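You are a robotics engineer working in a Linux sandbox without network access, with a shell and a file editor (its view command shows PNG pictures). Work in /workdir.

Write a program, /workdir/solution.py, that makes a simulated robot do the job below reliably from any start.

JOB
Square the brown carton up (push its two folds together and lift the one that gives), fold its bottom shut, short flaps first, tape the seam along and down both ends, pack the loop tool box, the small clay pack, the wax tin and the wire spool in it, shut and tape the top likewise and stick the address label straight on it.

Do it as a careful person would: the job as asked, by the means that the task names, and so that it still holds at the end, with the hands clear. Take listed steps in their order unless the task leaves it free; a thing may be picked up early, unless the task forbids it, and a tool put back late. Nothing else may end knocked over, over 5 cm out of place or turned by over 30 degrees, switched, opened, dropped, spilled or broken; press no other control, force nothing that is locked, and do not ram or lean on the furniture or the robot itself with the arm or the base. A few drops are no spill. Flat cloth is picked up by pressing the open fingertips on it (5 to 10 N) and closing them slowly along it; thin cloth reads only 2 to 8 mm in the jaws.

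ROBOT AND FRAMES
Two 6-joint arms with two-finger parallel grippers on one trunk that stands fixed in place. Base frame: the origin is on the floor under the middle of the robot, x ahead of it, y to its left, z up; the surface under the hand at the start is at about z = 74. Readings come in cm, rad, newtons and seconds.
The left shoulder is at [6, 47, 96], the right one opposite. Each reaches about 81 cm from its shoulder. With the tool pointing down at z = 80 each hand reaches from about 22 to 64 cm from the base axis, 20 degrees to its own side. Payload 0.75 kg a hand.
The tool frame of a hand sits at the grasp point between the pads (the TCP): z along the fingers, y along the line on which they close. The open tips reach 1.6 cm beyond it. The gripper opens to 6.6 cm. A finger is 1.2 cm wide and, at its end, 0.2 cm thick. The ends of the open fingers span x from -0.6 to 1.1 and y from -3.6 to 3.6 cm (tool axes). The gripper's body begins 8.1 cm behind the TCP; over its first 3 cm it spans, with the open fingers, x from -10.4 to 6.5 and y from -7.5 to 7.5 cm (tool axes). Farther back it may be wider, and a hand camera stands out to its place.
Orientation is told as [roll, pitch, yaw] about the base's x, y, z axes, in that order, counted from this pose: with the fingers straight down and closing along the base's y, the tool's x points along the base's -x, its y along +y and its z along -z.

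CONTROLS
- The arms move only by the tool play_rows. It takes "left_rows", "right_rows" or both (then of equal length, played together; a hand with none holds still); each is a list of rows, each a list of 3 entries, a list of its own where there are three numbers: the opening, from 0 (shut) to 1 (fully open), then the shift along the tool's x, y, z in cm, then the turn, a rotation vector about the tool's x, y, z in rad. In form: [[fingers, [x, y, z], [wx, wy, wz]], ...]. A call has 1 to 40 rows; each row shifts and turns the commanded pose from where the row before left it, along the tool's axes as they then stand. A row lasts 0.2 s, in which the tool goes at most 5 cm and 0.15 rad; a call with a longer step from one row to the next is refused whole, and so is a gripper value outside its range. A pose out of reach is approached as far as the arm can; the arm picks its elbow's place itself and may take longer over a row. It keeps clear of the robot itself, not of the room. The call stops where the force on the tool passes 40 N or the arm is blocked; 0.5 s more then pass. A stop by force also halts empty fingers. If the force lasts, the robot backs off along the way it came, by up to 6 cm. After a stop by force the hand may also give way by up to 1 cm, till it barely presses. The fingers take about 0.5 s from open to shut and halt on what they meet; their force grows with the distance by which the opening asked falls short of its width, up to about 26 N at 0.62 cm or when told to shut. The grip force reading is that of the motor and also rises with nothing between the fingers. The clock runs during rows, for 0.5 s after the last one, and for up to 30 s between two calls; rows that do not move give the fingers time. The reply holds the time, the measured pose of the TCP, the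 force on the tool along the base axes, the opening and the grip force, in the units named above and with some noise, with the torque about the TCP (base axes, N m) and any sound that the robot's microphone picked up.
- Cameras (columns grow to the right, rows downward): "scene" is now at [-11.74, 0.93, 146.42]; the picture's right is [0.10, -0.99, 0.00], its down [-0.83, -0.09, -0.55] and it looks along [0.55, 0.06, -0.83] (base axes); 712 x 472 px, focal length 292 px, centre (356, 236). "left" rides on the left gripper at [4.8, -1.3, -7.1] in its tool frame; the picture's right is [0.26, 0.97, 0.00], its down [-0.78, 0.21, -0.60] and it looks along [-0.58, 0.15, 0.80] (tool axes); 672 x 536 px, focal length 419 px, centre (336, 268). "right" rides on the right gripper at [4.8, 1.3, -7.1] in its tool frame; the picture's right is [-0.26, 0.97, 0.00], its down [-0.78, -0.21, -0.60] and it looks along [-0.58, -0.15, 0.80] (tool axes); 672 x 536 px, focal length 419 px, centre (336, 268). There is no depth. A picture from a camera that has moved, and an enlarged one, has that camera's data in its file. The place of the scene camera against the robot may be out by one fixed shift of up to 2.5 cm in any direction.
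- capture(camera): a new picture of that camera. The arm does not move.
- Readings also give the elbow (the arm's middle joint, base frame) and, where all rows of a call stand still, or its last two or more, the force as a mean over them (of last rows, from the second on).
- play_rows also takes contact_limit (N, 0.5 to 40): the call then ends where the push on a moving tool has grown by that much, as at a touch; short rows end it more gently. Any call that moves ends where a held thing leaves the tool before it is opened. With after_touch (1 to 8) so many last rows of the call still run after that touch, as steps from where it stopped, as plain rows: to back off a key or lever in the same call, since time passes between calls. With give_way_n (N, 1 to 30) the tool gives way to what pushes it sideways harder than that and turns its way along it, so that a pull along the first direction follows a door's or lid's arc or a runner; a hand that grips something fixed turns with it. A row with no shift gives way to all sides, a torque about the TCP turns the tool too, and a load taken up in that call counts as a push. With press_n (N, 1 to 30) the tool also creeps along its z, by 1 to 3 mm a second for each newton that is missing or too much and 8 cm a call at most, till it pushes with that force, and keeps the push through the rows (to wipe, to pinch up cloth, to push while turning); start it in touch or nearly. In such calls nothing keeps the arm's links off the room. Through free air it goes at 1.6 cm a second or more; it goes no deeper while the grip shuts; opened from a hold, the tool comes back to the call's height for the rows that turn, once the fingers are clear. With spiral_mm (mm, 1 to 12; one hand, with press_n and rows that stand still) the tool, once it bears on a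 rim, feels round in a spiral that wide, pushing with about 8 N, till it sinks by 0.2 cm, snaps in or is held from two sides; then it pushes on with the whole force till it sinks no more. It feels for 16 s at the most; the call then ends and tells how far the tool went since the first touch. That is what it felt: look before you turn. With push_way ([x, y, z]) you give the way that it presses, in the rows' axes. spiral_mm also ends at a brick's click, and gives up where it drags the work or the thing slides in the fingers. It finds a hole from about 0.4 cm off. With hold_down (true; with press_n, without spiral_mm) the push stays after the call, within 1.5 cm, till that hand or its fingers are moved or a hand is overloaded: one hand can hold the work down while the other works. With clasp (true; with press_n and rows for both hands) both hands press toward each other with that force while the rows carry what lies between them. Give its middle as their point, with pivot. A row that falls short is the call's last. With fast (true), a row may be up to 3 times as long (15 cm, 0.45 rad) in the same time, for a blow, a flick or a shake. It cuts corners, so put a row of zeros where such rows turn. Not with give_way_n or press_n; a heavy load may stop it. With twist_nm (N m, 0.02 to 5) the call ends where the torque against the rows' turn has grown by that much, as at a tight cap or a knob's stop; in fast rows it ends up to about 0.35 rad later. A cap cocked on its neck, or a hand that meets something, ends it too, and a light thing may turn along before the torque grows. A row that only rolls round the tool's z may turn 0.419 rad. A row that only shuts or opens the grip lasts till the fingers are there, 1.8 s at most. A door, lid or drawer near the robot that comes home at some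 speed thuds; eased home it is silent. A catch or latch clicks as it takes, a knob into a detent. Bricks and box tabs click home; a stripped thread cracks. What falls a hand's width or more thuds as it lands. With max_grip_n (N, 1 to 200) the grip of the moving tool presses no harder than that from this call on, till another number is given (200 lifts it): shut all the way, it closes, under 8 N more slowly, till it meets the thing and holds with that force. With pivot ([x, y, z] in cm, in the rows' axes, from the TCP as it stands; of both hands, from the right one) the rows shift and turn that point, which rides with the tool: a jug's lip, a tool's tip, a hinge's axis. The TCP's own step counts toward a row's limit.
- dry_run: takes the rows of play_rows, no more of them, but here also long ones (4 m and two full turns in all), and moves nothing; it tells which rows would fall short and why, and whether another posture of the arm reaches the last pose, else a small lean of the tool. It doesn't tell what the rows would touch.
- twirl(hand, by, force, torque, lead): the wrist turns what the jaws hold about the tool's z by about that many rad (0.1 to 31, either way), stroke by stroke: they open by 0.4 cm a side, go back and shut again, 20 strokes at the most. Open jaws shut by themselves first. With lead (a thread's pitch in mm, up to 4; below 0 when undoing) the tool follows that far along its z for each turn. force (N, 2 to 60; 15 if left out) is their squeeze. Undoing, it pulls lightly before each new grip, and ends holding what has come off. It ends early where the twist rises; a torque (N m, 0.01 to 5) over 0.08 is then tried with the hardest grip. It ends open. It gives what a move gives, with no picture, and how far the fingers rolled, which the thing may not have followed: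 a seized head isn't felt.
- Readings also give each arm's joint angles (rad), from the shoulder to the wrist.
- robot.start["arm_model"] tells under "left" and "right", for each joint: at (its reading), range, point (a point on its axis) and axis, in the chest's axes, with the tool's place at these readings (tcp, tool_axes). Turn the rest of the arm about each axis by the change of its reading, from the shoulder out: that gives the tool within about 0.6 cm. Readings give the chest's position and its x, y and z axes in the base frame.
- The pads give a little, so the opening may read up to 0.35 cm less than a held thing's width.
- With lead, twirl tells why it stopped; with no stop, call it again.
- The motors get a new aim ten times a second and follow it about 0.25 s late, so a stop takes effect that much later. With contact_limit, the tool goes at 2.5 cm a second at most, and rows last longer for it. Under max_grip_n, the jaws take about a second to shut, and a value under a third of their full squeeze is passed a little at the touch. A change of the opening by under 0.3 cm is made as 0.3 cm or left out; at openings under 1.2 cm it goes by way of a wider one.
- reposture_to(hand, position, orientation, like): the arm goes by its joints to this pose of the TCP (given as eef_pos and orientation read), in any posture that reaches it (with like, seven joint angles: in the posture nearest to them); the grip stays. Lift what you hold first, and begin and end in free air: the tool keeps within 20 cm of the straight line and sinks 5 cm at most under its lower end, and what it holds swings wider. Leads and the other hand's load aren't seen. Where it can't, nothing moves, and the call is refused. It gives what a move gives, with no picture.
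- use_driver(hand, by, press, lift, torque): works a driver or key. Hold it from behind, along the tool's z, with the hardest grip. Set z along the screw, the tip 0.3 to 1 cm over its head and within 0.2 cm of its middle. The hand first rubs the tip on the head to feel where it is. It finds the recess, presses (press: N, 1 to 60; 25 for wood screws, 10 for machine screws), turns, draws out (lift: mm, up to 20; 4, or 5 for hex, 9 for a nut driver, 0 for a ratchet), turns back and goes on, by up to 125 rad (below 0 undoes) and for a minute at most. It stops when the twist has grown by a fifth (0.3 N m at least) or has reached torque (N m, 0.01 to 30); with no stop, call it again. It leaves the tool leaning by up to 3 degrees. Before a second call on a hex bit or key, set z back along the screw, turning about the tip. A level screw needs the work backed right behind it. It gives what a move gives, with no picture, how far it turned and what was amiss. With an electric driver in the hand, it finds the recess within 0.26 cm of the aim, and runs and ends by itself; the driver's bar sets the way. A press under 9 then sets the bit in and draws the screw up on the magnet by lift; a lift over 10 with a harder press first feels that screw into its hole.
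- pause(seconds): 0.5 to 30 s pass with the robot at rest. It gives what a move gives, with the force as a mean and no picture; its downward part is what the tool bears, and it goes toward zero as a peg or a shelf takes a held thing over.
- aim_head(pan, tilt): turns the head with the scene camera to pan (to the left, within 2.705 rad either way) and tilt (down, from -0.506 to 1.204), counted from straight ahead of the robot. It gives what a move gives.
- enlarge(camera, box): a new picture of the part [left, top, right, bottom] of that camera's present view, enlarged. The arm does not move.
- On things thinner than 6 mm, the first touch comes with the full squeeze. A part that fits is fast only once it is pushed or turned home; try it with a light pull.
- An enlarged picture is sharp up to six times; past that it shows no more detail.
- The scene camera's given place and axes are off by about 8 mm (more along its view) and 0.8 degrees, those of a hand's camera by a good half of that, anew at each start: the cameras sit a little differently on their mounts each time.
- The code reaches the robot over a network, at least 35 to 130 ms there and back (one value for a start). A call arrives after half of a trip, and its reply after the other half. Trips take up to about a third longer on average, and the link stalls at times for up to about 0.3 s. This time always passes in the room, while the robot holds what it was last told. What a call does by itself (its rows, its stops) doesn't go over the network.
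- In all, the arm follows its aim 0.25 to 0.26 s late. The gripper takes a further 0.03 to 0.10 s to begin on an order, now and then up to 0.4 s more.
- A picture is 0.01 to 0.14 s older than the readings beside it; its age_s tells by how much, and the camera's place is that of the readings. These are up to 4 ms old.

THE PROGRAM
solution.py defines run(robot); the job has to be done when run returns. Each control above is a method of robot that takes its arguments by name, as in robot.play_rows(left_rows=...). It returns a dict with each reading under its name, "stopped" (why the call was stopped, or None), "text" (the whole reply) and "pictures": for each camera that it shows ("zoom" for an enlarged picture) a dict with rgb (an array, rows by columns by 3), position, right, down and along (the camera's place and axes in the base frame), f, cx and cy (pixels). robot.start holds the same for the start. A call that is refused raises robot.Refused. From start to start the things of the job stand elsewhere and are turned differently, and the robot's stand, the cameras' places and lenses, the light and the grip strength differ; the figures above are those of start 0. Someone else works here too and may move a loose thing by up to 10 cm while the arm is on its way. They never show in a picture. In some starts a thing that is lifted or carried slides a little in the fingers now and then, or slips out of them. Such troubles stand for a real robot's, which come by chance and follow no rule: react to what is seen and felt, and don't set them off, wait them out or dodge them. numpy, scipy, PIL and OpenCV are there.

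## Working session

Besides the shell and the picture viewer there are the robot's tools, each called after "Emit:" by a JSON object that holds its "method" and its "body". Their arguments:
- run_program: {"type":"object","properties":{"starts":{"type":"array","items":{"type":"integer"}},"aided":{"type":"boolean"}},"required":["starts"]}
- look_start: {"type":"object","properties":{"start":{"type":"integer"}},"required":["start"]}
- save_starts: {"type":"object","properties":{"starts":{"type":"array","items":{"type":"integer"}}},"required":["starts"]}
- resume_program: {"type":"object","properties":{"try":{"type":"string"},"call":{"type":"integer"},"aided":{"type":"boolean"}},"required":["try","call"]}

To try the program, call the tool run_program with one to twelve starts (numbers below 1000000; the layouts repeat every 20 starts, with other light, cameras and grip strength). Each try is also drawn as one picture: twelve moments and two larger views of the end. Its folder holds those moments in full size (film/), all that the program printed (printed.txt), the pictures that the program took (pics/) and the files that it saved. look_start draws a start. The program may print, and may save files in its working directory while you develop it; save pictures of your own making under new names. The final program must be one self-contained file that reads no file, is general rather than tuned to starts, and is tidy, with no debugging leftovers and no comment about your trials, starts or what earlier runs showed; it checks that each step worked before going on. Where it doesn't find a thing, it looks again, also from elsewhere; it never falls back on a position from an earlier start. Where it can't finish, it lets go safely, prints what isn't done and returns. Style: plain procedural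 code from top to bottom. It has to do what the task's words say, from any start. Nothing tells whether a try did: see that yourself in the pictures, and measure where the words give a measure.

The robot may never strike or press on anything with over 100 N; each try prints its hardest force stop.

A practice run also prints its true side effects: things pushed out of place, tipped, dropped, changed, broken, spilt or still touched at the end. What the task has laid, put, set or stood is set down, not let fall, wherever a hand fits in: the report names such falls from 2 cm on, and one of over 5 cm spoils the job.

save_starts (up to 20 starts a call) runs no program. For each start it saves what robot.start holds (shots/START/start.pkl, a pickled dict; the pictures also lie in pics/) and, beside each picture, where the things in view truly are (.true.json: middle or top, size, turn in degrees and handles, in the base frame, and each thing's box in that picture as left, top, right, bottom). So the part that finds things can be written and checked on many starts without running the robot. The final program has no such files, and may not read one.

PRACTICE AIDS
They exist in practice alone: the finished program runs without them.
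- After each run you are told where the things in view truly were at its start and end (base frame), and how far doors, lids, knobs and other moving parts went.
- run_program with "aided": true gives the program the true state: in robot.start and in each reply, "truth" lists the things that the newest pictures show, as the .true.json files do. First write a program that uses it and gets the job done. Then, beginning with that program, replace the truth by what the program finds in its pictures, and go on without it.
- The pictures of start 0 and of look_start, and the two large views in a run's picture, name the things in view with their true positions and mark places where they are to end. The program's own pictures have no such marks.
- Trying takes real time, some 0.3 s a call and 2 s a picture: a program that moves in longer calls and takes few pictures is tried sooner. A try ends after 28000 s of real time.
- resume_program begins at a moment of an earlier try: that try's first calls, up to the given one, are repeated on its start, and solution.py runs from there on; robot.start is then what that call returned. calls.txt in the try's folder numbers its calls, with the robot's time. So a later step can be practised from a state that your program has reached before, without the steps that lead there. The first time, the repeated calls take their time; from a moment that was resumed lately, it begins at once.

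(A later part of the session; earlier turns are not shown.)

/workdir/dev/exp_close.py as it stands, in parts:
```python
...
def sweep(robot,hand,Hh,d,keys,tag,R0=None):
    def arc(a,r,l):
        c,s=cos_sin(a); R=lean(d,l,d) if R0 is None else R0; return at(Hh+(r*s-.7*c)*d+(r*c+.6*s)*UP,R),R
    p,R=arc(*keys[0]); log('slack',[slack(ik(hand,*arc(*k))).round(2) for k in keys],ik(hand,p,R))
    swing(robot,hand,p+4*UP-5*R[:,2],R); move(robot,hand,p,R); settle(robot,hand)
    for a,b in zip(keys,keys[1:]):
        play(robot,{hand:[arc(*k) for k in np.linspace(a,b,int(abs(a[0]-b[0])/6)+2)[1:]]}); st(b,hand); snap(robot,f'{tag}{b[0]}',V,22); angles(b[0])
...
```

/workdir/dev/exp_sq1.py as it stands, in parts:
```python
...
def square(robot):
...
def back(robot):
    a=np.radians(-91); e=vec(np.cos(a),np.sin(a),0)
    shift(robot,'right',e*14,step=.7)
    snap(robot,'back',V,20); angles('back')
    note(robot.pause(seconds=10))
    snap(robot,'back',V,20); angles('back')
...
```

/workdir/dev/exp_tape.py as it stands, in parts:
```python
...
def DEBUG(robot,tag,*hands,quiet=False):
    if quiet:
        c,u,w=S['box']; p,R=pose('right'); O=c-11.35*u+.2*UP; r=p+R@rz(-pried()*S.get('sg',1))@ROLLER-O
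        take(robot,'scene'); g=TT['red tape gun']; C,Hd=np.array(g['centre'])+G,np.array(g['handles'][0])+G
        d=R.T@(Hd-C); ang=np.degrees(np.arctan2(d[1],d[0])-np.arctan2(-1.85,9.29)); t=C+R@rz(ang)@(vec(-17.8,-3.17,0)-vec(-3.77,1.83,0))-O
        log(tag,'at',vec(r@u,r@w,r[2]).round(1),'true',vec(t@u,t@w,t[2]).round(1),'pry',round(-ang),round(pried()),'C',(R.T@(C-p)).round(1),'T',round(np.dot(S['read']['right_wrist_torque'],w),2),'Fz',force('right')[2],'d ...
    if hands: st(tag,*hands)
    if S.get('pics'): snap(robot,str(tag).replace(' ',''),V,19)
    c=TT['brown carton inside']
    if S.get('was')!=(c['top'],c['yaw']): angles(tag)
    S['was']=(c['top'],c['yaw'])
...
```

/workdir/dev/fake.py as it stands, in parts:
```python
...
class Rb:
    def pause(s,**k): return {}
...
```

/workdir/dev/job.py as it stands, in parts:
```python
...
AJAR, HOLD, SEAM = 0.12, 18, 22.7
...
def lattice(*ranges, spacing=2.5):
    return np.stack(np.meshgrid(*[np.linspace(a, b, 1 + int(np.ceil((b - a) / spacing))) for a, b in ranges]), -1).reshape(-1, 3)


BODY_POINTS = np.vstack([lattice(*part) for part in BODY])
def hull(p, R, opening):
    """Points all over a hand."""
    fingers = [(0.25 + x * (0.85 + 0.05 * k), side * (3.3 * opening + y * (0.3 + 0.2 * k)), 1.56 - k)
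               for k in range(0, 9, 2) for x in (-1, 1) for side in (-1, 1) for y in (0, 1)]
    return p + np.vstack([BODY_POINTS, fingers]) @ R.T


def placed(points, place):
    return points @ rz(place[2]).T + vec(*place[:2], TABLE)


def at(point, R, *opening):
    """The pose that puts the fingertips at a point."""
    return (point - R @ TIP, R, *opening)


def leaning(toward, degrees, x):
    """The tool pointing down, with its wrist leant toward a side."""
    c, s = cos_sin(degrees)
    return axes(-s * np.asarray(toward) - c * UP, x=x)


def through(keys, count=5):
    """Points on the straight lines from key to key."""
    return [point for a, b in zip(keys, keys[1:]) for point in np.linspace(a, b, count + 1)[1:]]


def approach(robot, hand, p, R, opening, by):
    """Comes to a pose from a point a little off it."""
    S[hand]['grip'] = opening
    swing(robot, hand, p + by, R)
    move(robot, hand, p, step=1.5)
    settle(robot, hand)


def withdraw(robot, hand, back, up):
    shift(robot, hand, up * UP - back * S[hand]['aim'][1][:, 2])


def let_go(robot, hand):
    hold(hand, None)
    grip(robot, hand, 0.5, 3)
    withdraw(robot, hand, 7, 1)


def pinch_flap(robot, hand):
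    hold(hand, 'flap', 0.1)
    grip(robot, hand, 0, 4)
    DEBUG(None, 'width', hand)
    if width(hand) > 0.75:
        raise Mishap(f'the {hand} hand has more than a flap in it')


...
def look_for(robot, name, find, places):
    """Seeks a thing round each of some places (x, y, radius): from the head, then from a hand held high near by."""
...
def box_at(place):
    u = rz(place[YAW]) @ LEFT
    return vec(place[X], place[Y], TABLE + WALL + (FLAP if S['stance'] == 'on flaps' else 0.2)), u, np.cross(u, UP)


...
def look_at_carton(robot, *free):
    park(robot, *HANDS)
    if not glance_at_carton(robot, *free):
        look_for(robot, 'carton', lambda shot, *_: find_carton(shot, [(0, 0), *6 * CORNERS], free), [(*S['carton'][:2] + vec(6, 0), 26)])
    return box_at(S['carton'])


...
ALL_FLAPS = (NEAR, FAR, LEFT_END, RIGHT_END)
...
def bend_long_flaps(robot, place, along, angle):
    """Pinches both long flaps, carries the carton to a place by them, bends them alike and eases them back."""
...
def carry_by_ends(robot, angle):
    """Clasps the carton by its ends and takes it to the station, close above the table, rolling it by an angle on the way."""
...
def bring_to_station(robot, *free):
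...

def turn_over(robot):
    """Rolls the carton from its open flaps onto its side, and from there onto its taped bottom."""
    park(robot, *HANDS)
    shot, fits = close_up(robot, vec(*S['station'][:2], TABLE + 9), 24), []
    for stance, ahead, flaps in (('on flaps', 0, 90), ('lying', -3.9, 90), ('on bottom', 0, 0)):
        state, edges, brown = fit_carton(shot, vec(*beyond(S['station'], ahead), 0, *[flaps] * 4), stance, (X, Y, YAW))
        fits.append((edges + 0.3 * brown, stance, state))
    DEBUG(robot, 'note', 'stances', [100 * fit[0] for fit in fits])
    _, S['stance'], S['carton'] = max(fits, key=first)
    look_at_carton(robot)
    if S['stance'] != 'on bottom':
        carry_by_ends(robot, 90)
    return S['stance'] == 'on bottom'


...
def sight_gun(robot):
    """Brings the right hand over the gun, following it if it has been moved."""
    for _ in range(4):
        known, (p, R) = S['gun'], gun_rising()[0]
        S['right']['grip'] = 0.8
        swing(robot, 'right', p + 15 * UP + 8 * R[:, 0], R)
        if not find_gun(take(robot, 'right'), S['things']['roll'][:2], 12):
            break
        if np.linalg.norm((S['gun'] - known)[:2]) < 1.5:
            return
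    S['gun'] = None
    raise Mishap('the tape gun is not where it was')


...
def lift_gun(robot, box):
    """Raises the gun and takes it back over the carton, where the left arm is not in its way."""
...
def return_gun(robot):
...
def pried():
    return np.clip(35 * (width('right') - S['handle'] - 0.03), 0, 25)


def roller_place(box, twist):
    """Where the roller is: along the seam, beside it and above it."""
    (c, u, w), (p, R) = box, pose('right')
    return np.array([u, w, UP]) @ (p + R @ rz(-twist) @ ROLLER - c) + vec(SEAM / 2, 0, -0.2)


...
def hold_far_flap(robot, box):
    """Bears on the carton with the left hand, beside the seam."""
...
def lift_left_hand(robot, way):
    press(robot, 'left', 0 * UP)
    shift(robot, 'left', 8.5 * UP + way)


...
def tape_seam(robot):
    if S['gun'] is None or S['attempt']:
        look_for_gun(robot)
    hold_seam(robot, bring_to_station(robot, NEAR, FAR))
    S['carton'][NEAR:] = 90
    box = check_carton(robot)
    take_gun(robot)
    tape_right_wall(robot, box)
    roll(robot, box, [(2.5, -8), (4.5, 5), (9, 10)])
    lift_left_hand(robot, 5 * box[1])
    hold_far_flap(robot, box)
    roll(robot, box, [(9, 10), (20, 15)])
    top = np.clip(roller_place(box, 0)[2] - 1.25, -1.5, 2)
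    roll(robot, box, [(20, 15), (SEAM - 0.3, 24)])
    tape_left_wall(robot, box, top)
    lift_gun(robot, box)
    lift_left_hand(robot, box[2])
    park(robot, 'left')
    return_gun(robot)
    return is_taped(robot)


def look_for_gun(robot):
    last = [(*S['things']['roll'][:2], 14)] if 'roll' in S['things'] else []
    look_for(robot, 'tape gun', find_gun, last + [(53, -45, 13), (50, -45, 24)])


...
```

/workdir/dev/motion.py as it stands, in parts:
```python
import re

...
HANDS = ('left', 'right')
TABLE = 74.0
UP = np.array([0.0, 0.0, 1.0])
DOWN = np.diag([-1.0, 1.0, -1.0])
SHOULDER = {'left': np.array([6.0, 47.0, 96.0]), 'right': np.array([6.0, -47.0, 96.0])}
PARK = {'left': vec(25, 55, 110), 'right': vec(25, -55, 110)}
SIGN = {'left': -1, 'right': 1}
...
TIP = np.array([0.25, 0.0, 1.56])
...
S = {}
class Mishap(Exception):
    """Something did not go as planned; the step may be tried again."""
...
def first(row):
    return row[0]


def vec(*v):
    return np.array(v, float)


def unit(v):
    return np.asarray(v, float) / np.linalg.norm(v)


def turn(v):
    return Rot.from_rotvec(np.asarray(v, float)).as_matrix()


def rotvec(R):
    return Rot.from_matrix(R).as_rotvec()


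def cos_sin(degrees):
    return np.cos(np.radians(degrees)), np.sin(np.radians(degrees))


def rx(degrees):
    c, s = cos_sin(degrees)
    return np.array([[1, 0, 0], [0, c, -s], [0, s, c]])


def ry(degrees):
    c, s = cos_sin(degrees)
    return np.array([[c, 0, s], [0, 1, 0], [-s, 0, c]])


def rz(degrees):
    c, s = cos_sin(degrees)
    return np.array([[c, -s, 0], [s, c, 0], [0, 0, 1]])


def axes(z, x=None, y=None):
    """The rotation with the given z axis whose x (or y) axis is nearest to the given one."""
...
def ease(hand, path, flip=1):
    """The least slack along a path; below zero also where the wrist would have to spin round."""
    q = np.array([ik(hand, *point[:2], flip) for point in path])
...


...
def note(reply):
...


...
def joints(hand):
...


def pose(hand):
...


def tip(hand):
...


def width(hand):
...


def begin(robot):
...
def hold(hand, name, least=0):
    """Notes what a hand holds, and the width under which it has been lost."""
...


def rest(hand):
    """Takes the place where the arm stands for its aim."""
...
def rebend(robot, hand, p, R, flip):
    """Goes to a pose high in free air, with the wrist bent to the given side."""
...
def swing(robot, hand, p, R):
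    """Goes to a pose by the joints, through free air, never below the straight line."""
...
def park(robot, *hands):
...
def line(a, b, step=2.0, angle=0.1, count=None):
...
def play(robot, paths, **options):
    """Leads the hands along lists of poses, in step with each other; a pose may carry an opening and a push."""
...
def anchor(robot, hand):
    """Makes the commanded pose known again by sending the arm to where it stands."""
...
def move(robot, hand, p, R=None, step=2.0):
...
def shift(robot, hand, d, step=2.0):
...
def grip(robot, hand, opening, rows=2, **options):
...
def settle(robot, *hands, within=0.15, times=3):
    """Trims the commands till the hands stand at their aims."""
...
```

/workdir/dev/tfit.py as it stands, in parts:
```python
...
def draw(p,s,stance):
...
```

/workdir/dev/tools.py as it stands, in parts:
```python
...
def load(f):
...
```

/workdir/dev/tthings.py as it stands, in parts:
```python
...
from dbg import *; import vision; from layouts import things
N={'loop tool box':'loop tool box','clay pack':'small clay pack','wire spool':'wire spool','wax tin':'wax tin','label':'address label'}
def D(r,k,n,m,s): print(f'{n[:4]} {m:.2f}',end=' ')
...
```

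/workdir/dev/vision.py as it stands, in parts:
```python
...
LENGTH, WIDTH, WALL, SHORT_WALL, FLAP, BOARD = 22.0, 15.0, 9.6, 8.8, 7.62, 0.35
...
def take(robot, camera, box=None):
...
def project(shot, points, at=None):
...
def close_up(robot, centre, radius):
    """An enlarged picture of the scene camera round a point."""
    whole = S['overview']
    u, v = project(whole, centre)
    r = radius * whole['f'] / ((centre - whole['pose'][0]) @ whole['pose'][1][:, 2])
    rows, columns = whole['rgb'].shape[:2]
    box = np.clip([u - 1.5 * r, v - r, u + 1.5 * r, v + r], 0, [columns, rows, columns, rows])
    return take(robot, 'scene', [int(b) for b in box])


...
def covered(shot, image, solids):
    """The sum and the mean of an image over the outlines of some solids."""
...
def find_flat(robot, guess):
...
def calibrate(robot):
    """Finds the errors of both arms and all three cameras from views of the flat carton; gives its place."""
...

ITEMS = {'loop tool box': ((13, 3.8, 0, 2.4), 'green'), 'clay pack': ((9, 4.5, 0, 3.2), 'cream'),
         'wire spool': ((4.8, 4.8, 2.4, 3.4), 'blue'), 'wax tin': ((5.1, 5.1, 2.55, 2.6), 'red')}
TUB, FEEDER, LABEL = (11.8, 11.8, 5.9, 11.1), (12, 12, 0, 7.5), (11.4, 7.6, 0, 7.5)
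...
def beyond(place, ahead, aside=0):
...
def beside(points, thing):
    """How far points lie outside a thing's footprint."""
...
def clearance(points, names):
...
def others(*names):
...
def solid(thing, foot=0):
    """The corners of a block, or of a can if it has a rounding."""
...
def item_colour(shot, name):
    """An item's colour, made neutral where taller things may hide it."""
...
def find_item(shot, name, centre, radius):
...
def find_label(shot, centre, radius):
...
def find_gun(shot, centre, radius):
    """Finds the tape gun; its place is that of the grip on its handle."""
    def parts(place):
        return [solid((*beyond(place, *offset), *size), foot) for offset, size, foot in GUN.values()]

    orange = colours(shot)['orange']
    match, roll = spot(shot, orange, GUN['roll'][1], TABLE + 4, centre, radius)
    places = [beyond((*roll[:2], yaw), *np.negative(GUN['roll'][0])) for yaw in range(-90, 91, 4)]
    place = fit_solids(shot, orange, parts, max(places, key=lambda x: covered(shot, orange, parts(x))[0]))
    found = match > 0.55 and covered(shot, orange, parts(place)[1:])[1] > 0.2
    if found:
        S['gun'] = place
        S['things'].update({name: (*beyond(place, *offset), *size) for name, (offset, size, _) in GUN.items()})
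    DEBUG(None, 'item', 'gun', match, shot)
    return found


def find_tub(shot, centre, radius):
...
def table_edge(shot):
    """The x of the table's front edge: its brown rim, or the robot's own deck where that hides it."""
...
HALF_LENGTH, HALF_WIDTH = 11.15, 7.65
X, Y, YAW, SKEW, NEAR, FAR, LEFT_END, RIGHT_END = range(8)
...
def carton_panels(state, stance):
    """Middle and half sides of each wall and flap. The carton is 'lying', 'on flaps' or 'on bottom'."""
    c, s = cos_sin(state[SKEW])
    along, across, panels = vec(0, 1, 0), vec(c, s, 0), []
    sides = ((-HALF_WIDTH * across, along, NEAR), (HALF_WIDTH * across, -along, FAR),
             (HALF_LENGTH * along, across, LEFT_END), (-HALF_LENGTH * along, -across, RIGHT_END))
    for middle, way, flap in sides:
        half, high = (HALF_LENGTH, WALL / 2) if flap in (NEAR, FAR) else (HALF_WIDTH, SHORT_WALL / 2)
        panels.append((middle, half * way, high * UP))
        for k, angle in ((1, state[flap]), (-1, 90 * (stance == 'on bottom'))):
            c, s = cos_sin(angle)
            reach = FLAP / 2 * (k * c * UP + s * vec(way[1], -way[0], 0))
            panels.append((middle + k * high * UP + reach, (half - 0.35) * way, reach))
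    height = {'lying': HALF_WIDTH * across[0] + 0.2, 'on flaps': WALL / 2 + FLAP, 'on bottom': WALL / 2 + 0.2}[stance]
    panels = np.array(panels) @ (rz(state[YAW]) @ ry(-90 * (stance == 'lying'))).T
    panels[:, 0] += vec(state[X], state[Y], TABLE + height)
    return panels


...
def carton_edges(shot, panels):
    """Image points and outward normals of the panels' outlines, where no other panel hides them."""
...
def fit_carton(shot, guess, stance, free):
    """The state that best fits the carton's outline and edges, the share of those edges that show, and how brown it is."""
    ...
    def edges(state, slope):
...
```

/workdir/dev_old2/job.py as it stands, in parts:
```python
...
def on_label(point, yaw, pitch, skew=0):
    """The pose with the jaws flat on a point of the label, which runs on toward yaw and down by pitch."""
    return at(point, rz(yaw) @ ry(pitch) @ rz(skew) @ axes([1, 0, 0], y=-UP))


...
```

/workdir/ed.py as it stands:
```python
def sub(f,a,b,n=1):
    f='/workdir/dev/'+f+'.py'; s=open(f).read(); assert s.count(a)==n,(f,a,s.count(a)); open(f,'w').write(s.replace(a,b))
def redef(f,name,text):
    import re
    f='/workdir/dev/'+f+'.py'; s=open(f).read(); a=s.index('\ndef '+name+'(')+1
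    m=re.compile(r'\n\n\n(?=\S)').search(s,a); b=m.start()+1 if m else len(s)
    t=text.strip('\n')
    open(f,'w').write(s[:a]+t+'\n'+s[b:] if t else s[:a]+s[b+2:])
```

View /workdir/start0/pics/000_scene.png

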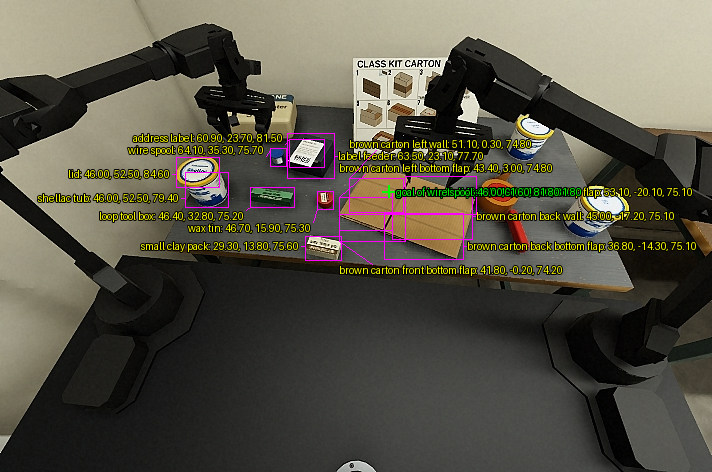

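```bash
cd /workdir; cat > /tmp/e.py <<'EOF'
from ed import *
sub('motion',"PARK = {'left': vec(25, 55, 110), 'right': vec(25, -55, 110)}","PARK = {'left': np.array([25.0, 55.0, 110.0]), 'right': np.array([25.0, -55.0, 110.0])}")
redef('job','turn_over','''
def find_stance(robot, *guesses):
    """Takes the best fitting of some guesses: the stance, how far beyond the station, and the angle of the flaps."""
    park(robot, *HANDS)
    shot = close_up(robot, vec(*S['station'][:2], TABLE + 9), 24)
    fits = [(*fit_carton(shot, vec(*beyond(S['station'], ahead), 0, *[flaps] * 4), stance, (X, Y, YAW)), stance)
            for stance, ahead, flaps in guesses]
    DEBUG(robot, 'note', 'stances', [100 * (fit[1] + 0.3 * fit[2]) for fit in fits])
    S['carton'], _, _, S['stance'] = max(fits, key=lambda fit: fit[1] + 0.3 * fit[2])
    look_at_carton(robot)


def turn_over(robot):
    """Rolls the carton from its open flaps onto its side, and from there onto its taped bottom."""
    find_stance(robot, ('on flaps', 0, 90), ('lying', -3.9, 90), ('on bottom', 0, 0))
    if S['stance'] != 'on bottom':
        carry_by_ends(robot, 90)
    return S['stance'] == 'on bottom'
''')
sub('job',"    if S['gun'] is None or S['attempt']:\n","    if S['attempt']:\n")
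sub('job',"    S['gun'] = None\n","")
EOF
PYTHONPATH=/workdir python3 /tmp/e.py
cat > dev/front.py <<'EOF'
from job import *


# ---------------------------------------------------------------- surveying the table

def look_for_item(robot, name):
    last = [(*S['things'][name][:2], 13)] if name in S['things'] else []
    look_for(robot, name, lambda shot, *where: find_item(shot, name, *where), last + [(43, 21, 23), (42, 45, 22), (42, -20, 22)])


def look_for_label(robot):
    last = [(*S['things']['label'][:2], 12)] if 'label' in S['things'] else []
    look_for(robot, 'label', find_label, last + [(53, 16, 14), (48, 20, 24)])


def note_flat(place):
    S['flat'], S['things']['carton'] = place, (*place, LENGTH + WIDTH, WALL + 2 * FLAP, 0, 1.2)


def get_bearings(robot):
    note_flat(calibrate(robot))
    S['overview'] = take(robot, 'scene')
    S['edge'] = table_edge(S['overview'])
    S['station'] = vec(np.clip(S['edge'] + 6.5, 33.5, 37), -10.4, 11)
    return True


def survey(robot):
    look_for_gun(robot)
    look_for_label(robot)
    shot = close_up(robot, vec(45, 25, TABLE), 29)
    find_tub(shot, (46, 45), 14)
    for name in ITEMS:
        if not find_item(shot, name, (43, 21), 23):
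            look_for_item(robot, name)
    plan_room()
    return True


# ---------------------------------------------------------------- picking the items
# The style of a grasp is the tool's lean along the item, its tilt across it and how far from the middle it grips.

USUAL = (16, 0, 0)


def in_hand(place, lean, tilt, slide):
    """The tool's pose on an item that lies at a place."""
    R = rz(place[2]) @ rx(tilt) @ leaning(vec(1, 0, 0), lean, vec(1, 0, 0))
    return at(placed(vec(slide - lean / 50, 0, 0.9 + abs(tilt) / 30), place), R)


def item_place(name):
    return vec(*S['things'][name][:3])


def item_opening(name, play=2.2):
    return min(1, (ITEMS[name][0][1] + play) / 6.6)


def over_item(p, R):
    """The pose from which the hand's camera sees the item that the given pose would grip."""
    return p + 11.5 * UP + 6 * unit(R[:, 0] * vec(1, 1, 0)), R


def grasp_merit(name, place, style):
    """Above zero where the left hand can reach an item at a place and fits in there."""
    p, R = in_hand(place, *style)
    reach = ease('left', [(p, R), (p + 9 * UP, R), over_item(p, R)])
    if reach < 0:
        return reach - 5
    points = hull(p, R, item_opening(name))
    room = min(clearance(points, others(name)), points[:len(BODY_POINTS), 2].min() - TABLE)
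    return min(room, 12 * reach, 1.8) + 0.1 * reach


def best_grasp(name, place, styles):
    """The merit, the place with the yaw that the hand takes, and the style of the best grasp."""
    turned = [place + vec(0, 0, angle) for angle in range(0, 360, 20 if ITEMS[name][0][2] else 180)]
    choices = [(grasp_merit(name, place, style), place, style) for place in turned for style in styles]
    return max(choices, key=lambda choice: choice[0] - np.abs(np.subtract(choice[2], USUAL)) @ vec(0.004, 0.025, 0.06))


def all_styles(name):
    spare = (ITEMS[name][0][0] - ITEMS[name][0][1]) / 2.1
    return [(lean, tilt, slide) for lean in (-25, -12, 0, 16, 30, 42, 52) for tilt in (-14, 0, 14)
            for slide in {-spare, -spare / 2, 0, spare / 2, spare}]


def sight_item(robot, name, styles):
    """Brings the left hand over an item, following it if it has been moved; gives its place and the style of the grasp."""
    for _ in range(4):
        merit, known, style = best_grasp(name, item_place(name), styles)
        DEBUG(robot, 'grasp', name, known, merit, style)
        if merit < 0:
            break
        p, R = over_item(*in_hand(known, *style))
        S['left']['grip'] = item_opening(name)
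        swing(robot, 'left', p + 7 * UP, R)
        move(robot, 'left', p)
        if not find_item(take(robot, 'left'), name, known, 12):
            look_for_item(robot, name)
        elif np.linalg.norm((item_place(name) - known)[:2]) < 1.5:
            place = item_place(name)
            place[2] = known[2] + (0 if ITEMS[name][0][2] else (place[2] - known[2] + 90) % 180 - 90)
            return place, style
    raise Mishap(f'the {name} lies where it cannot be gripped')


def pick(robot, name, styles):
    place, style = S['grasp'] = sight_item(robot, name, styles)
    p, R = in_hand(place, *style)
    move(robot, 'left', p + 10 * UP, R)
    move(robot, 'left', p + 4.5 * UP)
    settle(robot, 'left')
    shot = take(robot, 'left')
    there = covered(shot, item_colour(shot, name), [solid(S['things'][name])])[1]
    DEBUG(robot, 'item', name + ' there', there, shot)
    if there < 0.05:
        raise Mishap(f'the {name} has been moved')
    move(robot, 'left', p, step=0.7)
    settle(robot, 'left', within=0.25, times=1)
    hold('left', name, 2)
    grip(robot, 'left', 0, 7, max_grip_n=12)
    DEBUG(None, 'width', 'left')
    if width('left') > ITEMS[name][0][1] + 0.7:
        hold('left', None)
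        raise Mishap(f'the {name} is not held squarely')
    shift(robot, 'left', 5 * UP, step=1)


def release(robot, name):
    hold('left', None)
    grip(robot, 'left', item_opening(name, 1.3), 4, max_grip_n=200)


def set_down(robot, name, place, style, lift):
    """Carries the held item to a place, at least so high, and lets it go there."""
    p, R = in_hand(place, *style)
    shift(robot, 'left', max(0, p[2] + lift - S['left']['aim'][0][2]) * UP)
    swing(robot, 'left', p + lift * UP, R)
    move(robot, 'left', p + 1.5 * UP)
    settle(robot, 'left')
    move(robot, 'left', p - 0.15 * UP, step=0.4)
    S['things'][name] = (*place, *ITEMS[name][0])
    release(robot, name)
    shift(robot, 'left', 18 * UP)


# ---------------------------------------------------------------- making room

def packing_station():
    return S['station'] + vec(0, 3, -4)


def packing_merit(name, place):
    """The merit of the usual grasp when the carton stands ready to be packed."""
    present, S['things']['carton'] = S['things']['carton'], (*packing_station(), 23, 23, 0, 17.5)
    merit = best_grasp(name, place, [USUAL])[0]
    S['things']['carton'] = present
    return merit


def out_of_the_way(thing):
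    """How far a thing keeps from the room that the work on the carton needs."""
    return np.maximum(beside(S['room'], thing), S['room'][:, 2] - TABLE - thing[6]).min()


def free_place(name, start, style):
    """A place near by, out of the way of the work, where a held item can be set down and taken again."""
    size, choices = ITEMS[name][0], []
    footprint = solid((0, 0, 0, *size)) - TABLE * UP if size[2] else lattice(*np.outer((*size[:2], 0), (-0.5, 0.5)), spacing=1.5)
    tub = S['things'].get('tub', (46, 37))
    for place in lattice((S['edge'] + 4, 58), (12, tub[1] + 2), (0, 0), spacing=2):
        for place in place + np.outer(range(0, 180, 180 if size[2] else 20), UP):
            points = placed(footprint, place)
            room = min(clearance(points, others(name)), points[:, 0].min() - S['edge'] + 1, out_of_the_way((*place, *size)) + 0.8)
            if room > 1.8 and (place[0] < tub[0] or place[1] < tub[1] - 9):
                choices.append((min(room, 4) - 0.04 * np.linalg.norm((place - start)[:2]), place))
    for _, place in sorted(choices, key=first, reverse=True):
        merit, place, _ = best_grasp(name, place, [style])
        if min(merit, packing_merit(name, place)) > 0.9:
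            return place
    return start


def shift_item(robot, name):
    pick(robot, name, all_styles(name))
    start, style = S['grasp']
    goal = free_place(name, start, style)
    DEBUG(robot, 'goal', name, goal)
    room = min(clearance(np.vstack([solid((*place, *ITEMS[name][0])), hull(*in_hand(place, *style), 1)]) + 5 * UP, others(name))
               for place in np.linspace(start, goal, 12))
    set_down(robot, name, goal, style, 5 if room > 0.8 else 13)


def make_room(robot):
    """Sets aside an item that is in the way, or that the hand could not take later; done when there is none."""
    park(robot, *HANDS)
    shot = close_up(robot, vec(45, 28, TABLE), 32)
    for name in ITEMS:
        if not find_item(shot, name, item_place(name), 12):
            look_for_item(robot, name)
    misplaced = [name for name in ITEMS if out_of_the_way(S['things'][name]) < 0.5 or packing_merit(name, item_place(name)) < 0.4]
    if misplaced:
        shift_item(robot, max(misplaced, key=lambda name: best_grasp(name, item_place(name), all_styles(name))[0]))
    return not misplaced


# ---------------------------------------------------------------- squaring the carton

def at_left_fold(flat, gap, height, lean, push=0):
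    e = rz(flat[2])[:, 0]
    return *at(placed(vec(-18.5 - gap, 0, height), flat), leaning(-e, lean, e)), 0.75, push * e


def at_right_fold(flat, angle, gap, below, push=0):
    e, (c, s) = rz(flat[2])[:, 0], cos_sin(angle)
    return *at(placed(vec(4.1 + 15 * c + gap, 0, 15 * s - below), flat), leaning(e, 4, e)), 0.75, -push * e


def squaring_room(flat):
    """Points that the carton and the hands come to as it is squared."""
    sheet = lattice((-18.7, 18.7), (-12.6, 12.6), (0, 0))
    wall = lattice((0, 10.6), (-12.6, 12.6), (0, 0)) @ [(-1, 0, 0.95), (0, 1, 0), UP] - vec(18.7, 0, 0)
    hands = [at_left_fold(flat, 1.3, 0, 20), at_left_fold(flat, 0.5, 0.2, 38), at_right_fold(flat, 0, 1.3, 0)]
    return np.vstack([placed(np.vstack([sheet, wall]), flat)] + [hull(*pose[:3]) for pose in hands])


def plan_room():
    """Chooses where the flat carton is to be squared, as far from the items as the gun and the feeder allow."""
    def merit(flat):
        room = clearance(squaring_room(flat), others('carton', *ITEMS))
        return 3 * min(room, 2) - 0.25 * abs(flat[1] + 18) - 0.4 * (flat[0] - near) - 0.1 * abs(flat[2] + 82)

    near = max(37.5, S['edge'] + 9)
    S['goal'] = max(lattice((near, near + 4), (-23, -9), (-20, -14), spacing=1) * vec(1, 1, 5), key=merit)
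    sheet = lattice((-18.7, 18.7), (-12.6, 12.6), (0, 0))
    S['room'] = np.vstack([squaring_room(S['goal']), placed(lattice((-11, 11), (-14, 19), (0, 0)), S['station'])]
                          + [placed(sheet, place) for place in np.linspace(S['flat'], S['goal'], 5)[1:]])
    DEBUG(None, 'goal', 'flat', S['flat'], S['goal'], merit(S['goal']))


def slide_flat(robot):
    """Drags the flat carton to its goal under the right hand's fingertips; it turns only while it slides."""
    def pressing(place, height, push):
        return *at(placed(vec(1, 0, height), place), rz(place[2] + 90) @ DOWN), 1, -push * UP

    for attempt in range(6):
        park(robot, *HANDS)
        note_flat(find_flat(robot, S['flat']))
        DEBUG(robot, 'goal', 'flat is', S['flat'])
        flat, goal = S['flat'], S['goal']
        if (np.abs(flat - goal) < vec(1, 1, 4) * (1 + attempt // 3)).all():
            return
        approach(robot, 'right', *pressing(flat, 3, 0)[:3], 12 * UP)
        play(robot, {'right': [pressing(flat, *key) for key in through([(3, 0), (0.9, 0), (0.9, 12)])]})
        strokes = 1 + int(abs(goal[2] - flat[2]) / 20)
        play(robot, {'right': [pressing(flat + (goal - flat) * t - vec(3, 0, 0) * np.sin(np.pi * strokes * t) ** 2, 0.9, 12)
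                               for t in np.linspace(0, 1, 10 + 10 * strokes)]})
        DEBUG(robot, 'dragged', 'right', quiet=True)
        play(robot, {'right': [pressing(goal, *key) for key in through([(0.9, 12), (0.9, 0), (12, 0)])]})
    raise Mishap('the flat carton could not be brought to a free place')


def push_open(robot, start, squeeze):
    """Pushes the folds together and lifts the right one, from an angle till the walls are past upright."""
    def both(keys, count):
        keys = through(keys, count)
        play(robot, {'left': [at_left_fold(flat, gap + (lean - 20) / 45, height + (lean - 20) / 70, lean, push)
                              for _, gap, _, height, lean, push in keys],
                     'right': [at_right_fold(flat, angle, gap, below, push) for angle, gap, below, _, _, push in keys]})

    flat, angle = S['flat'], max(35, start + 15)
    approach(robot, 'left', *at_left_fold(flat, 1.4, 1.2, 20)[:3], 13 * UP)
    approach(robot, 'right', *at_right_fold(flat, start, 1.4, -1.2)[:3], 13 * UP)
    squeezed, lifted = (start + 2, 0, 0.6, -0.05, 20, squeeze), (angle, 0, 0.6, -0.05, 20, 10)
    both([(start, 1.4, -1.2, 1.2, 20, 0), (start, 1.4, 0.2, -0.05, 20, 0), (start, 0, 0.2, -0.05, 20, 0), squeezed], 5)
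    DEBUG(robot, 'squeezed', *HANDS, quiet=True)
    both([squeezed, (start + 10, *squeezed[1:]), lifted], 8)
    DEBUG(robot, 'lifted', *HANDS, quiet=True)
    span = np.linalg.norm(at_right_fold(flat, angle, 0, 0.6)[0] - at_left_fold(flat, 0, 0, 4)[0])
    if np.linalg.norm(tip('right') - tip('left')) > span + 1.2:
        both([lifted, (start, 0, 0.2, -0.05, 20, 8), (start, 1.5, 0, 0, 20, 0), (start, 1.5, -14, 14, 20, 0)], 6)
        raise Mishap('the fold has not given')
    both([lifted, (angle + 20, 0, 1.3, -0.05, 38, 5), (angle + 40, 0, 1.5, -0.05, 38, 3), (100, 0, 1.5, -0.05, 38, 3)], 8)
    DEBUG(robot, 'upright', *HANDS, quiet=True)


def overbend(robot):
    """With the right fingers on the upper right fold, leans the walls far over to the left and eases them back."""
    e = rz(S['flat'][2])[:, 0]
    R = leaning(-e, 22, e)

    def on_fold(angle, gap, below):
        c, s = cos_sin(angle)
        return placed(vec(3.5 + 15 * c + gap, 0, 15 * s + 0.6 - below), S['flat']) - R @ vec(-0.4, 0, 0.3), R, 0.75, np.zeros(3)

    play(robot, {'right': line(S['right']['aim'], on_fold(103, 0, 1)[:2], 0.5, 0.06)})
    S['left']['push'] = np.zeros(3)
    shift(robot, 'left', 7 * UP - 5 * e)
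    shift(robot, 'left', 14 * UP - 8 * e)
    play(robot, {'right': [on_fold(*key) for key in through([(103, 0, 1), (135, 0, 0.6), (130, 0.3, 0), (100, 0.3, 0), (68, 0.3, 0)], 7)]})
    shift(robot, 'right', 3 * e + 12 * UP)


def work_creases(robot, start):
    """Presses the top wall over to the left as far as it goes, so that the carton comes to rest square."""
    e = rz(S['flat'][2])[:, 0]

    def on_top(angle, below):
        c, s = cos_sin(angle)
        return *at(placed(vec(0.5 + 15 * c, 0, 15 * s + 0.45 - below), S['flat']), leaning(e, 8, e)), 0.75

    approach(robot, 'right', *on_top(start, -1.2), 6 * UP)
    play(robot, {'right': [on_top(*key) for key in through([(start, -1.2), (start, 0.3), (100, 0.3), (130, 0), (144, 0)], 8)]})
    DEBUG(robot, 'pressed', 'right', quiet=True)
    note(robot.pause(seconds=3))
    play(robot, {'right': [on_top(*key) for key in through([(144, 0), (120, -0.1), (92, -0.1), (92, -7)], 7)]})


def wall_angle(robot):
    """Looks at the lying carton; gives the angle to which its walls have risen."""
    def offset(skew):
        return 7.5 + HALF_WIDTH * cos_sin(skew)[1]

    park(robot, *HANDS)
    shot = close_up(robot, vec(*S['flat'][:2], TABLE + 6), 27)
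    guesses = [vec(*beyond(S['flat'], -offset(skew)) + vec(0, 0, 90), skew, 0, 0, 0, 0) for skew in (-80, -55, -15)]
    S['carton'], edges, brown = max((fit_carton(shot, guess, 'lying', range(4)) for guess in guesses), key=lambda fit: fit[1] + fit[2])
    DEBUG(robot, 'carton', S['carton'], edges, brown, shot)
    note_flat(beyond(S['carton'][:3] - vec(0, 0, 90), offset(S['carton'][SKEW])))
    return 90 + S['carton'][SKEW]


def square_up(robot):
    """Opens the carton, or goes on bending its creases; done when it rests square."""
    angle = wall_angle(robot) if S['attempt'] else 0
    if angle < 10:
        slide_flat(robot)
        push_open(robot, 0, (20, 24, 17, 27)[S['attempt'] % 4])
        overbend(robot)
    elif angle < 55:
        push_open(robot, angle, 5)
        overbend(robot)
    elif angle < 83:
        work_creases(robot, angle)
    return angle >= 83


def stand_up(robot):
    """Takes the lying carton by its upper near flap and stands it on its other end."""
    if S['attempt']:
        find_stance(robot, ('lying', 4, 0), ('on flaps', 3, 0))
    if S['stance'] == 'on flaps':
        return True
    look_at_carton(robot)
    e, n = rz(S['carton'][YAW] - 90)[:, :2].T
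    hinge = carton_panels(S['carton'], 'lying')[3, 0] - WALL / 2 * n
    lean = turn(-np.radians(15) * e)
    start, R = hinge - 5.6 * lean @ n + 1.5 * e, lean @ axes(rz(10) @ n, x=e)
    place = S['station'] + vec(3, -2.5, 4)
    goal, yaw = placed(vec(7.5, -1.5, 25), place), place[YAW] - S['carton'][YAW]
    approach(robot, 'right', start - 7 * R[:, 2] - 1.6 * UP, R, 0.9, 9.6 * UP)
    move(robot, 'right', start, step=1)
    settle(robot, 'right')
    pinch_flap(robot, 'right')
    play(robot, {'right': [(start + (goal - start) * t + 9 * np.sin(np.pi * t ** 0.7) * UP, rz(yaw * t) @ turn(-np.radians(75) * t * e) @ R)
                           for t in np.linspace(0, 1, 25)[1:]]})
    shift(robot, 'right', -2.2 * UP, step=0.5)
    let_go(robot, 'right')
    S['stance'], S['carton'] = 'on flaps', vec(*place, -5, 0, 0, 0, 0)
    look_at_carton(robot, NEAR, FAR)
    return True
EOF
cat > dev/back.py <<'EOF'
from front import *


# ---------------------------------------------------------------- packing
# For each item: how far beside the seam it goes, on what height it stands, and the tool's tilt toward the middle.

PACKING = {'loop tool box': (3.2, 0, 14), 'clay pack': (-3.2, 0, -14), 'wire spool': (3.2, 2.6, 10), 'wax tin': (-3.2, 3.3, -10)}


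def spread_flaps(robot):
    """Bends the long flaps so far outward that the hand fits between them."""
    look_at_carton(robot, *ALL_FLAPS)
    bend_long_flaps(robot, packing_station(), 4.5, -55)
    for hand in HANDS:
        let_go(robot, hand)
    look_at_carton(robot, *ALL_FLAPS)
    return S['carton'][[NEAR, FAR]].max() < -12


def put_in(robot, name, box):
    """Sets a held item down in the middle of the carton, where the short flaps will not sweep."""
    (c, u, w), (aside, level, tilt), (offset, facing) = box, PACKING[name], in_hand(vec(0, 0, 0), *USUAL)

    def holding(along, height, share):
        R = turn(-np.radians(tilt * share) * u) @ axes(UP, x=u)
        floor = TABLE + 0.9 + level + share * ITEMS[name][0][1] / 2 * abs(cos_sin(tilt)[1])
        return vec(*c[:2], floor + height * (17.5 - level)) + along * u + aside * share * w + R @ (offset - TABLE * UP), R @ facing

    shift(robot, 'left', 10 * UP)
    path = [holding(*key) for key in through([(20, 1, 0), (10, 1, 0), (3, 1, 0), (0.5, 0.6, 0.3), (0, 0.35, 0.9), (0, 0.12, 1)], 4)]
    swing(robot, 'left', *holding(22, 1, 0))
    play(robot, {'left': path})
    settle(robot, 'left')
    DEBUG(robot, 'over', 'left', quiet=True)
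    move(robot, 'left', *holding(0, 0, 1), step=0.5)
    DEBUG(robot, 'down', 'left')
    release(robot, name)
    del S['things'][name]
    withdraw(robot, 'left', 3, 0)
    play(robot, {'left': path[-6:3:-1]})
    DEBUG(robot, 'packed', name)


def pack(robot, name):
    if name in S['things']:
        box = look_at_carton(robot, *ALL_FLAPS)
        find_item(close_up(robot, vec(*item_place(name)[:2], TABLE + 2), 19), name, item_place(name), 13)
        if best_grasp(name, item_place(name), [USUAL])[0] < 0:
            shift_item(robot, name)
        else:
            pick(robot, name, [USUAL])
            put_in(robot, name, box)
    return name not in S['things']


# ---------------------------------------------------------------- the label

def on_label(point, yaw, pitch, skew):
    """The pose with the jaws flat on a point of the label, which runs on toward yaw and down by pitch."""
    return at(point, rz(yaw) @ ry(pitch) @ rz(skew) @ axes([1, 0, 0], y=-UP))


def at_label(skew, back=0, up=0, ahead=0):
    """The pose for pinching the label's free end, with the hand skewed in its plane; or so far off it."""
    place = S['things']['label'][:3]
    point = vec(1.2 + skew / 130 - LABEL[0] / 2 + ahead, 0, LABEL[3] + up) - back * rz(skew)[:, 0]
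    return on_label(placed(point, place), place[2], 14, skew)


def label_skew():
    """The least skew at which the hand comes to the label clear of all else."""
    def merit(skew):
        path = [at_label(skew), at_label(skew, 3, 0.5), at_label(skew, 4, 4.5), at_label(skew, 0, 11, 2)]
        room = min(clearance(hull(*point, 0.35), others('label', 'feeder')) for point in path)
        return min(room, 30 * ease('left', path, -1), 3) + skew / 100

    DEBUG(None, 'note', 'skews', [merit(skew) for skew in range(0, -46, -15)])
    return max(range(0, -46, -15), key=merit)


def take_label(robot):
    """Pinches the label's free end and peels it off upward."""
    look_for_label(robot)
    S['skew'] = skew = label_skew()
    rebend(robot, 'left', *at_label(skew, 6, 17), -1)
    S['left']['grip'] = 1
    move(robot, 'left', *at_label(skew, 7, 11))
    if not find_label(take(robot, 'left'), S['things']['label'][:2], 12):
        raise Mishap('the label is not where it was')
    approach(robot, 'left', *at_label(skew, 3, 0.5), 0.35, 4 * UP)
    move(robot, 'left', *at_label(skew), step=0.5)
    settle(robot, 'left')
    DEBUG(robot, 'at', 'left')
    hold('left', 'label')
    grip(robot, 'left', 0, 4)
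    move(robot, 'left', *at_label(skew, 0, 6.6, 1.8), step=0.4)
    shift(robot, 'left', 5 * UP, step=0.7)
    DEBUG(robot, 'off', 'left')
    DEBUG(robot, 'film', tip('left'))


def lay_label(robot, box, middle):
    """Lowers the label till its free end lies on the carton, pins that with the right hand and lets the other end go."""
    (_, u, w), skew = box, S['skew']

    def holding(along, height, pitch):
        return on_label(middle + along * u + height * UP, np.degrees(np.arctan2(-u[1], -u[0])), pitch * (1 - skew / 53), skew)

    swing(robot, 'left', *holding(10, 10, 8))
    move(robot, 'left', *holding(3.4, 6, 8))
    settle(robot, 'left')
    DEBUG(robot, 'film', middle)
    play(robot, {'left': [holding(*key) for key in through([(3.4, 6, 8), (3.4, 3.6, 8), (3.9, 2.2, 12), (4.2, 1.3, 16)], 6)]})
    DEBUG(robot, 'film', middle)
    approach(robot, 'right', *wiping(middle, u, -4.2, 1.5, 0, 0)[:3], 7 * UP - 2 * u)
    play(robot, {'right': [wiping(middle, u, *key) for key in through([(-4.2, 1.5, 0, 0), (-4.2, 0.3, 0, 0), (-4.2, 0.3, 0, 7)])]})
    DEBUG(robot, 'pinned', *HANDS)
    hold('left', None)
    play(robot, {'left': [(*holding(*key), 0.2) for key in through([(4.2, 1.9, 16), (4.2, 1.9, 16), (7.5, 2.2, 16), (11, 6, 20)], 6)]})
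    move(robot, 'left', *holding(16, 18, 10))
    park(robot, 'left')
    DEBUG(robot, 'film', middle)


def wiping(middle, u, along, height, gap, push):
    return *at(middle + along * u + height * UP, leaning(-u, 35, u)), max(AJAR, gap / 6.6), -push * UP


def wipe_label(robot, box, middle):
    """With the carton held, dabs the label down from its pinned end on, then wipes along its middle and its edges."""
    hold_far_flap(robot, box)
    keys = [(-4.2, 0.3, 0, 7), (-4.2, 0.3, 0, 0)]
    for along in (-1.5, 1.5):
        keys += [(along - 1.5, 2, 0, 0), (along, 1.2, 0, 0), (along, 0.3, 0, 4), (along, 0.3, 0, 0)]
    for gap in (0, 4.6):
        keys += [(keys[-1][0], 2.5, 0, 0), (5, 2.5, gap, 0), (5, 0.3, gap, 0), (5, 0.3, gap, 7)]
        keys += [(along, 0.3, gap, 7) for along in (2, -1.5, -5)] + [(-5, 0.3, gap, 0)]
    play(robot, {'right': [wiping(middle, box[1], *key) for key in through(keys)]})
    withdraw(robot, 'right', 6, 5)
    lift_left_hand(robot, box[2])


def label_carton(robot):
    c, u, w = box = bring_to_station(robot)
    S['things']['carton'] = (*S['carton'][:3], WIDTH + 1, LENGTH + 1, 0, WALL + 0.5)
    take_label(robot)
    middle = c - 3.1 * w - S['skew'] / 25 * u + 0.2 * UP
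    lay_label(robot, box, middle)
    wipe_label(robot, box, middle)
    look_at_carton(robot)
    return True


# ---------------------------------------------------------------- the job

def put_down(robot, hand):
    held = S[hand]['holds']
    if held == 'tape gun':
        lift_gun(robot, box_at(S['carton']))
        return_gun(robot)
    elif held in ITEMS:
        set_down(robot, held, *S['grasp'], 20)


def get_clear(robot, hand):
    hold(hand, None)
    grip(robot, hand, max(0.6, min(1, (width(hand) + 1) / 6.6)), 3, max_grip_n=200)
    if pose(hand)[0][2] < 104:
        withdraw(robot, hand, 5, 1)
        shift(robot, hand, max(0, 102 - S[hand]['aim'][0][2]) * UP)
    park(robot, hand)


def recover(robot):
    """Puts down what the hands hold and takes them clear, the right one first."""
    for hand in HANDS:
        anchor(robot, hand)
        rest(hand)
    for hand in HANDS[::-1]:
        for action in (put_down, get_clear, get_clear):
            try:
                action(robot, hand)
            except (Mishap, robot.Refused):
                anchor(robot, hand)
                rest(hand)


def persist(robot, what, step, tries):
    """Repeats a step till its check passes."""
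    for S['attempt'] in range(tries):
        try:
            if step(robot):
                return True
        except (Mishap, robot.Refused) as trouble:
            print(f'While trying to {what}: {trouble}')
            DEBUG(robot, 'mishap', trouble)
            recover(robot)
    return False


def shutting(end):
    return [(f"fold the {end}'s short flaps", fold_short_flaps, 3), (f"fold the {end}'s long flaps", fold_long_flaps, 3),
            (f'tape the {end}', tape_seam, 3)]


STEPS = [('calibrate on the flat carton', get_bearings, 3), ('find the things', survey, 2), ('make room', make_room, 12),
         ('square the carton up', square_up, 9), ('stand it up', stand_up, 3), *shutting('bottom'), ('turn it over', turn_over, 6),
         ('spread its long flaps', spread_flaps, 3), *[(f'pack the {name}', partial(pack, name=name), 6) for name in PACKING],
         *shutting('top'), ('stick the label on', label_carton, 3)]


def run(robot):
    begin(robot)
    for k, step in enumerate(STEPS):
        if not persist(robot, *step):
            print('Not done:', '; '.join(what for what, _, _ in STEPS[k:]))
            return
    print('The carton is packed, taped and labelled.')
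EOF
sed -i 's/^import re$/import re\nfrom functools import partial/' dev/motion.py
cat > dev/dbg.py <<'EOF'
import pickle,json,os,sys,traceback
import numpy as np
from vision import *
np.set_printoptions(precision=2,suppress=True,linewidth=200)
def force(h): return np.array(S['read'][h+'_contact_force'])
class Counter:
    def __init__(s,robot,n=0): s._r=robot; s.n=n; s.start=robot.start; s.Refused=robot.Refused
    def __getattr__(s,name):
        f=getattr(s._r,name)
        def g(**k):
            s.n+=1
            try: r=f(**k)
            except s.Refused as e: log(f'  [{s.n}] REFUSED',name,str(e)[:150]); raise
            if 'truth' in r: T.clear(); T.update({t['name']:t for t in r['truth']}); TT.update(T)
            if r.get('stopped'): log(f'  [{s.n}] STOP',r['stopped'][:150])
            extra=[l for l in r['text'].split('\n') if l and not l.startswith(('left_','right_','time_s','chest','head pan','right joints','left joints','stopped','stops so','taken')) and 'times; it has' not in l and 'the force is the mean' not in l]
            if extra and name!='dry_run': log(f'  [{s.n}] TEXT',extra)
            if name=='play_rows':
                REC.append((s.n,S.get('step'),*[(tip(h),S[h]['aim'][0]+S[h]['aim'][1]@TIP,np.array(r[h+'_contact_force']),r[h+'_width']) for h in HANDS if not note(r) is None]))
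            return r
        return g
T={}; TT={}; REC=[]
_log=[None]
def log(*a):
    if _log[0] is None: _log[0]=open('log.txt','w')
    print(*a,file=_log[0],flush=True)
def st(tag,*hands):
    for h in hands or HANDS:
        p,R=pose(h); a=S[h]['aim']
        log(tag,h[0],'tip',tip(h).round(1),'e',(p-a[0]).round(1),'er',np.degrees(rotvec(R@a[1].T)).round(0),'F',force(h).round(0),'w',width(h),'q',joints(h).round(1))
def keep(p,name):
    os.makedirs('s',exist_ok=True)
    cv2.imwrite(f's/{name}.png',p['rgb'][:,:,::-1]); pickle.dump(({k:v for k,v in p.items() if k!='rgb'},dict(T),{k:S.get(k) for k in ('carton','stance','things','station')}),open(f's/{name}.pkl','wb'))
def fetch(f):
    p,t,*s=pickle.load(open(f[:-4]+'.pkl','rb')); p['rgb']=cv2.imread(f)[:,:,::-1].copy(); p['T']=t; p['S']=s and s[0]; return p
EOF
cat > dev/hooks.py <<'EOF'
from dbg import *
import vision,job,front,back
from back import *
N={'loop tool box':'loop tool box','clay pack':'small clay pack','wire spool':'wire spool','wax tin':'wax tin','label':'address label','gun':'red tape gun'}
RB=[None]
def save(shot,tag,draw=lambda im:0):
    name=f'{RB[0].n:04d}_{tag}'.replace(' ','')
    keep({k:v for k,v in shot.items() if k!='colours'},name); im=shot['rgb'][:,:,::-1].copy(); draw(im)
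    os.makedirs('o',exist_ok=True); cv2.imwrite(f'o/{name}.jpg',im)
def DEBUG(robot,tag,*a,**k):
    robot=RB[0]; n=f'[{robot.n}]'
    if tag=='item':
        name,q,shot=a; base=name.replace(' there',''); t=S['things'].get('handle' if base=='gun' else base); tr=T.get(N[base])
        log(n,name,f'{q:.2f}',t and vec(*t[:3]).round(1),tr and t and ('err',(vec(*t[:2])-tr['centre'][:2]).round(1),round((t[2]-tr['yaw']+45)%90-45)))
        if 'tool' in shot or q<.6: save(shot,name,lambda im:t and cv2.polylines(im,[cv2.convexHull(project(shot,solid(t,7.5*(base=='label'))).astype(np.int32))],True,(255,255,0)))
    elif tag=='carton':
        s,e,b,shot=a; d={''.join(w[0] for w in m[13:].replace(' flap','').split()):round(t['now']) for m,t in T.items() if 'now' in t and 'carton' in m}
        log(n,'carton',s.round(1),f'{e:.2f} {b:.2f}',' '.join(f'{k}{v}' for k,v in d.items() if k[1]!='w' or k=='lw'))
        save(shot,'carton',lambda im:[cv2.circle(im,(int(u),int(v)),1,(255,255,0),-1) for u,v in carton_edges(shot,carton_panels(s,S.get('stance','lying')))[0]])
    elif tag in('grasp','goal','note'): log(n,tag,*[np.round(x,1) if not isinstance(x,str) else x for x in a])
    elif tag=='packed': save(take(robot,'left'),'packed'); log('packed',a[0],T.get(N[a[0]],{}).get('centre'))
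    elif tag=='picture': save(a[0],'pic')
    elif tag=='film': save(close_up(robot,a[0],16),'film'); tr=T.get('address label'); log(n,'film',tr and (tr['centre'],tr['yaw']))
    elif tag=='mishap':
        log(n,'MISHAP',a[0]); st(n+' at',*HANDS); log('where',' < '.join(f'{f.name}:{f.lineno}' for f in traceback.extract_tb(a[0].__traceback__)[:0:-1] if f.name not in('play','send','move','shift','g')))
        if 'overview' in S: save(close_up(robot,vec(40,0,TABLE+8),34),'mishap')
    elif tag=='tape':
        r=roller_place(box_at(S['carton']),0); r=roller_place(box_at(S['carton']),pried()*(-1 if r[0]>15 and r[2]<0 else 1))
        log(n,'tape',a[0] if isinstance(a[0],str) else a[0][:3].round(1),'r',r.round(1),'F',force('right').round(0),'L',force('left').round(0),'w',width('right'))
    elif tag=='width': log('width',width(a[0]))
    elif k.get('quiet'): pass
    else: st(f'{n} {tag}',*a) if a else None
vision.DEBUG=job.DEBUG=front.DEBUG=back.DEBUG=DEBUG
def drive(robot,steps=None,until=99):
    steps=steps or STEPS; first_step=0
    if robot.start.get('time_s',1)!=0:
        src,k=open('/workdir/resume.txt').read().split()[:2]; first_step=int(k)+1
        n,state,t,tt=pickle.load(open(f'/workdir/runs/{src}/ck_{k}.pkl','rb'))
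        robot=Counter(robot,n); S.clear(); S.update(state); T.update(t); TT.update(tt)
    else:
        robot=Counter(robot); begin(robot); T.update({t['name']:t for t in robot.start.get('truth',[])}); TT.update(T)
        S['variant']=int(robot.start['left_eef_pos'][0]*100)%2; log('variant',S['variant'])
    RB[0]=robot
    try:
        for k,step in list(enumerate(steps))[first_step:until+1]:
            S['step']=k; ok=persist(robot,*step)
            pickle.dump((robot.n,S,T,TT),open(f'ck_{k}.pkl','wb')); pickle.dump(REC,open('rec.pkl','wb'))
            log('==','done' if ok else 'FAILED',k,step[0],'tries',S['attempt']+1,'call',robot.n,'t',S['read']['time_s'])
            if not ok: print('FAILED',step[0]); break
    except Exception:
        log(traceback.format_exc()); print('EXC',traceback.format_exc()[-300:])
EOF
cat > solution.py <<'EOF'
import sys; sys.path.insert(0,'/workdir/dev')
from hooks import *
def run(robot): drive(robot)
EOF
python3 -c "
import solution, pyflakes" 2>&1 | tail -3; python3 -c "import solution; print(len(solution.STEPS))"; df -h /workdir | tail -1; du -sh runs
```

```text
  File "<string>", line 2, in <module>
    import solution, pyflakes
ModuleNotFoundError: No module named 'pyflakes'
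18
/dev/vda        252G  3.7G   78G   5% /
2.2G	runs
```

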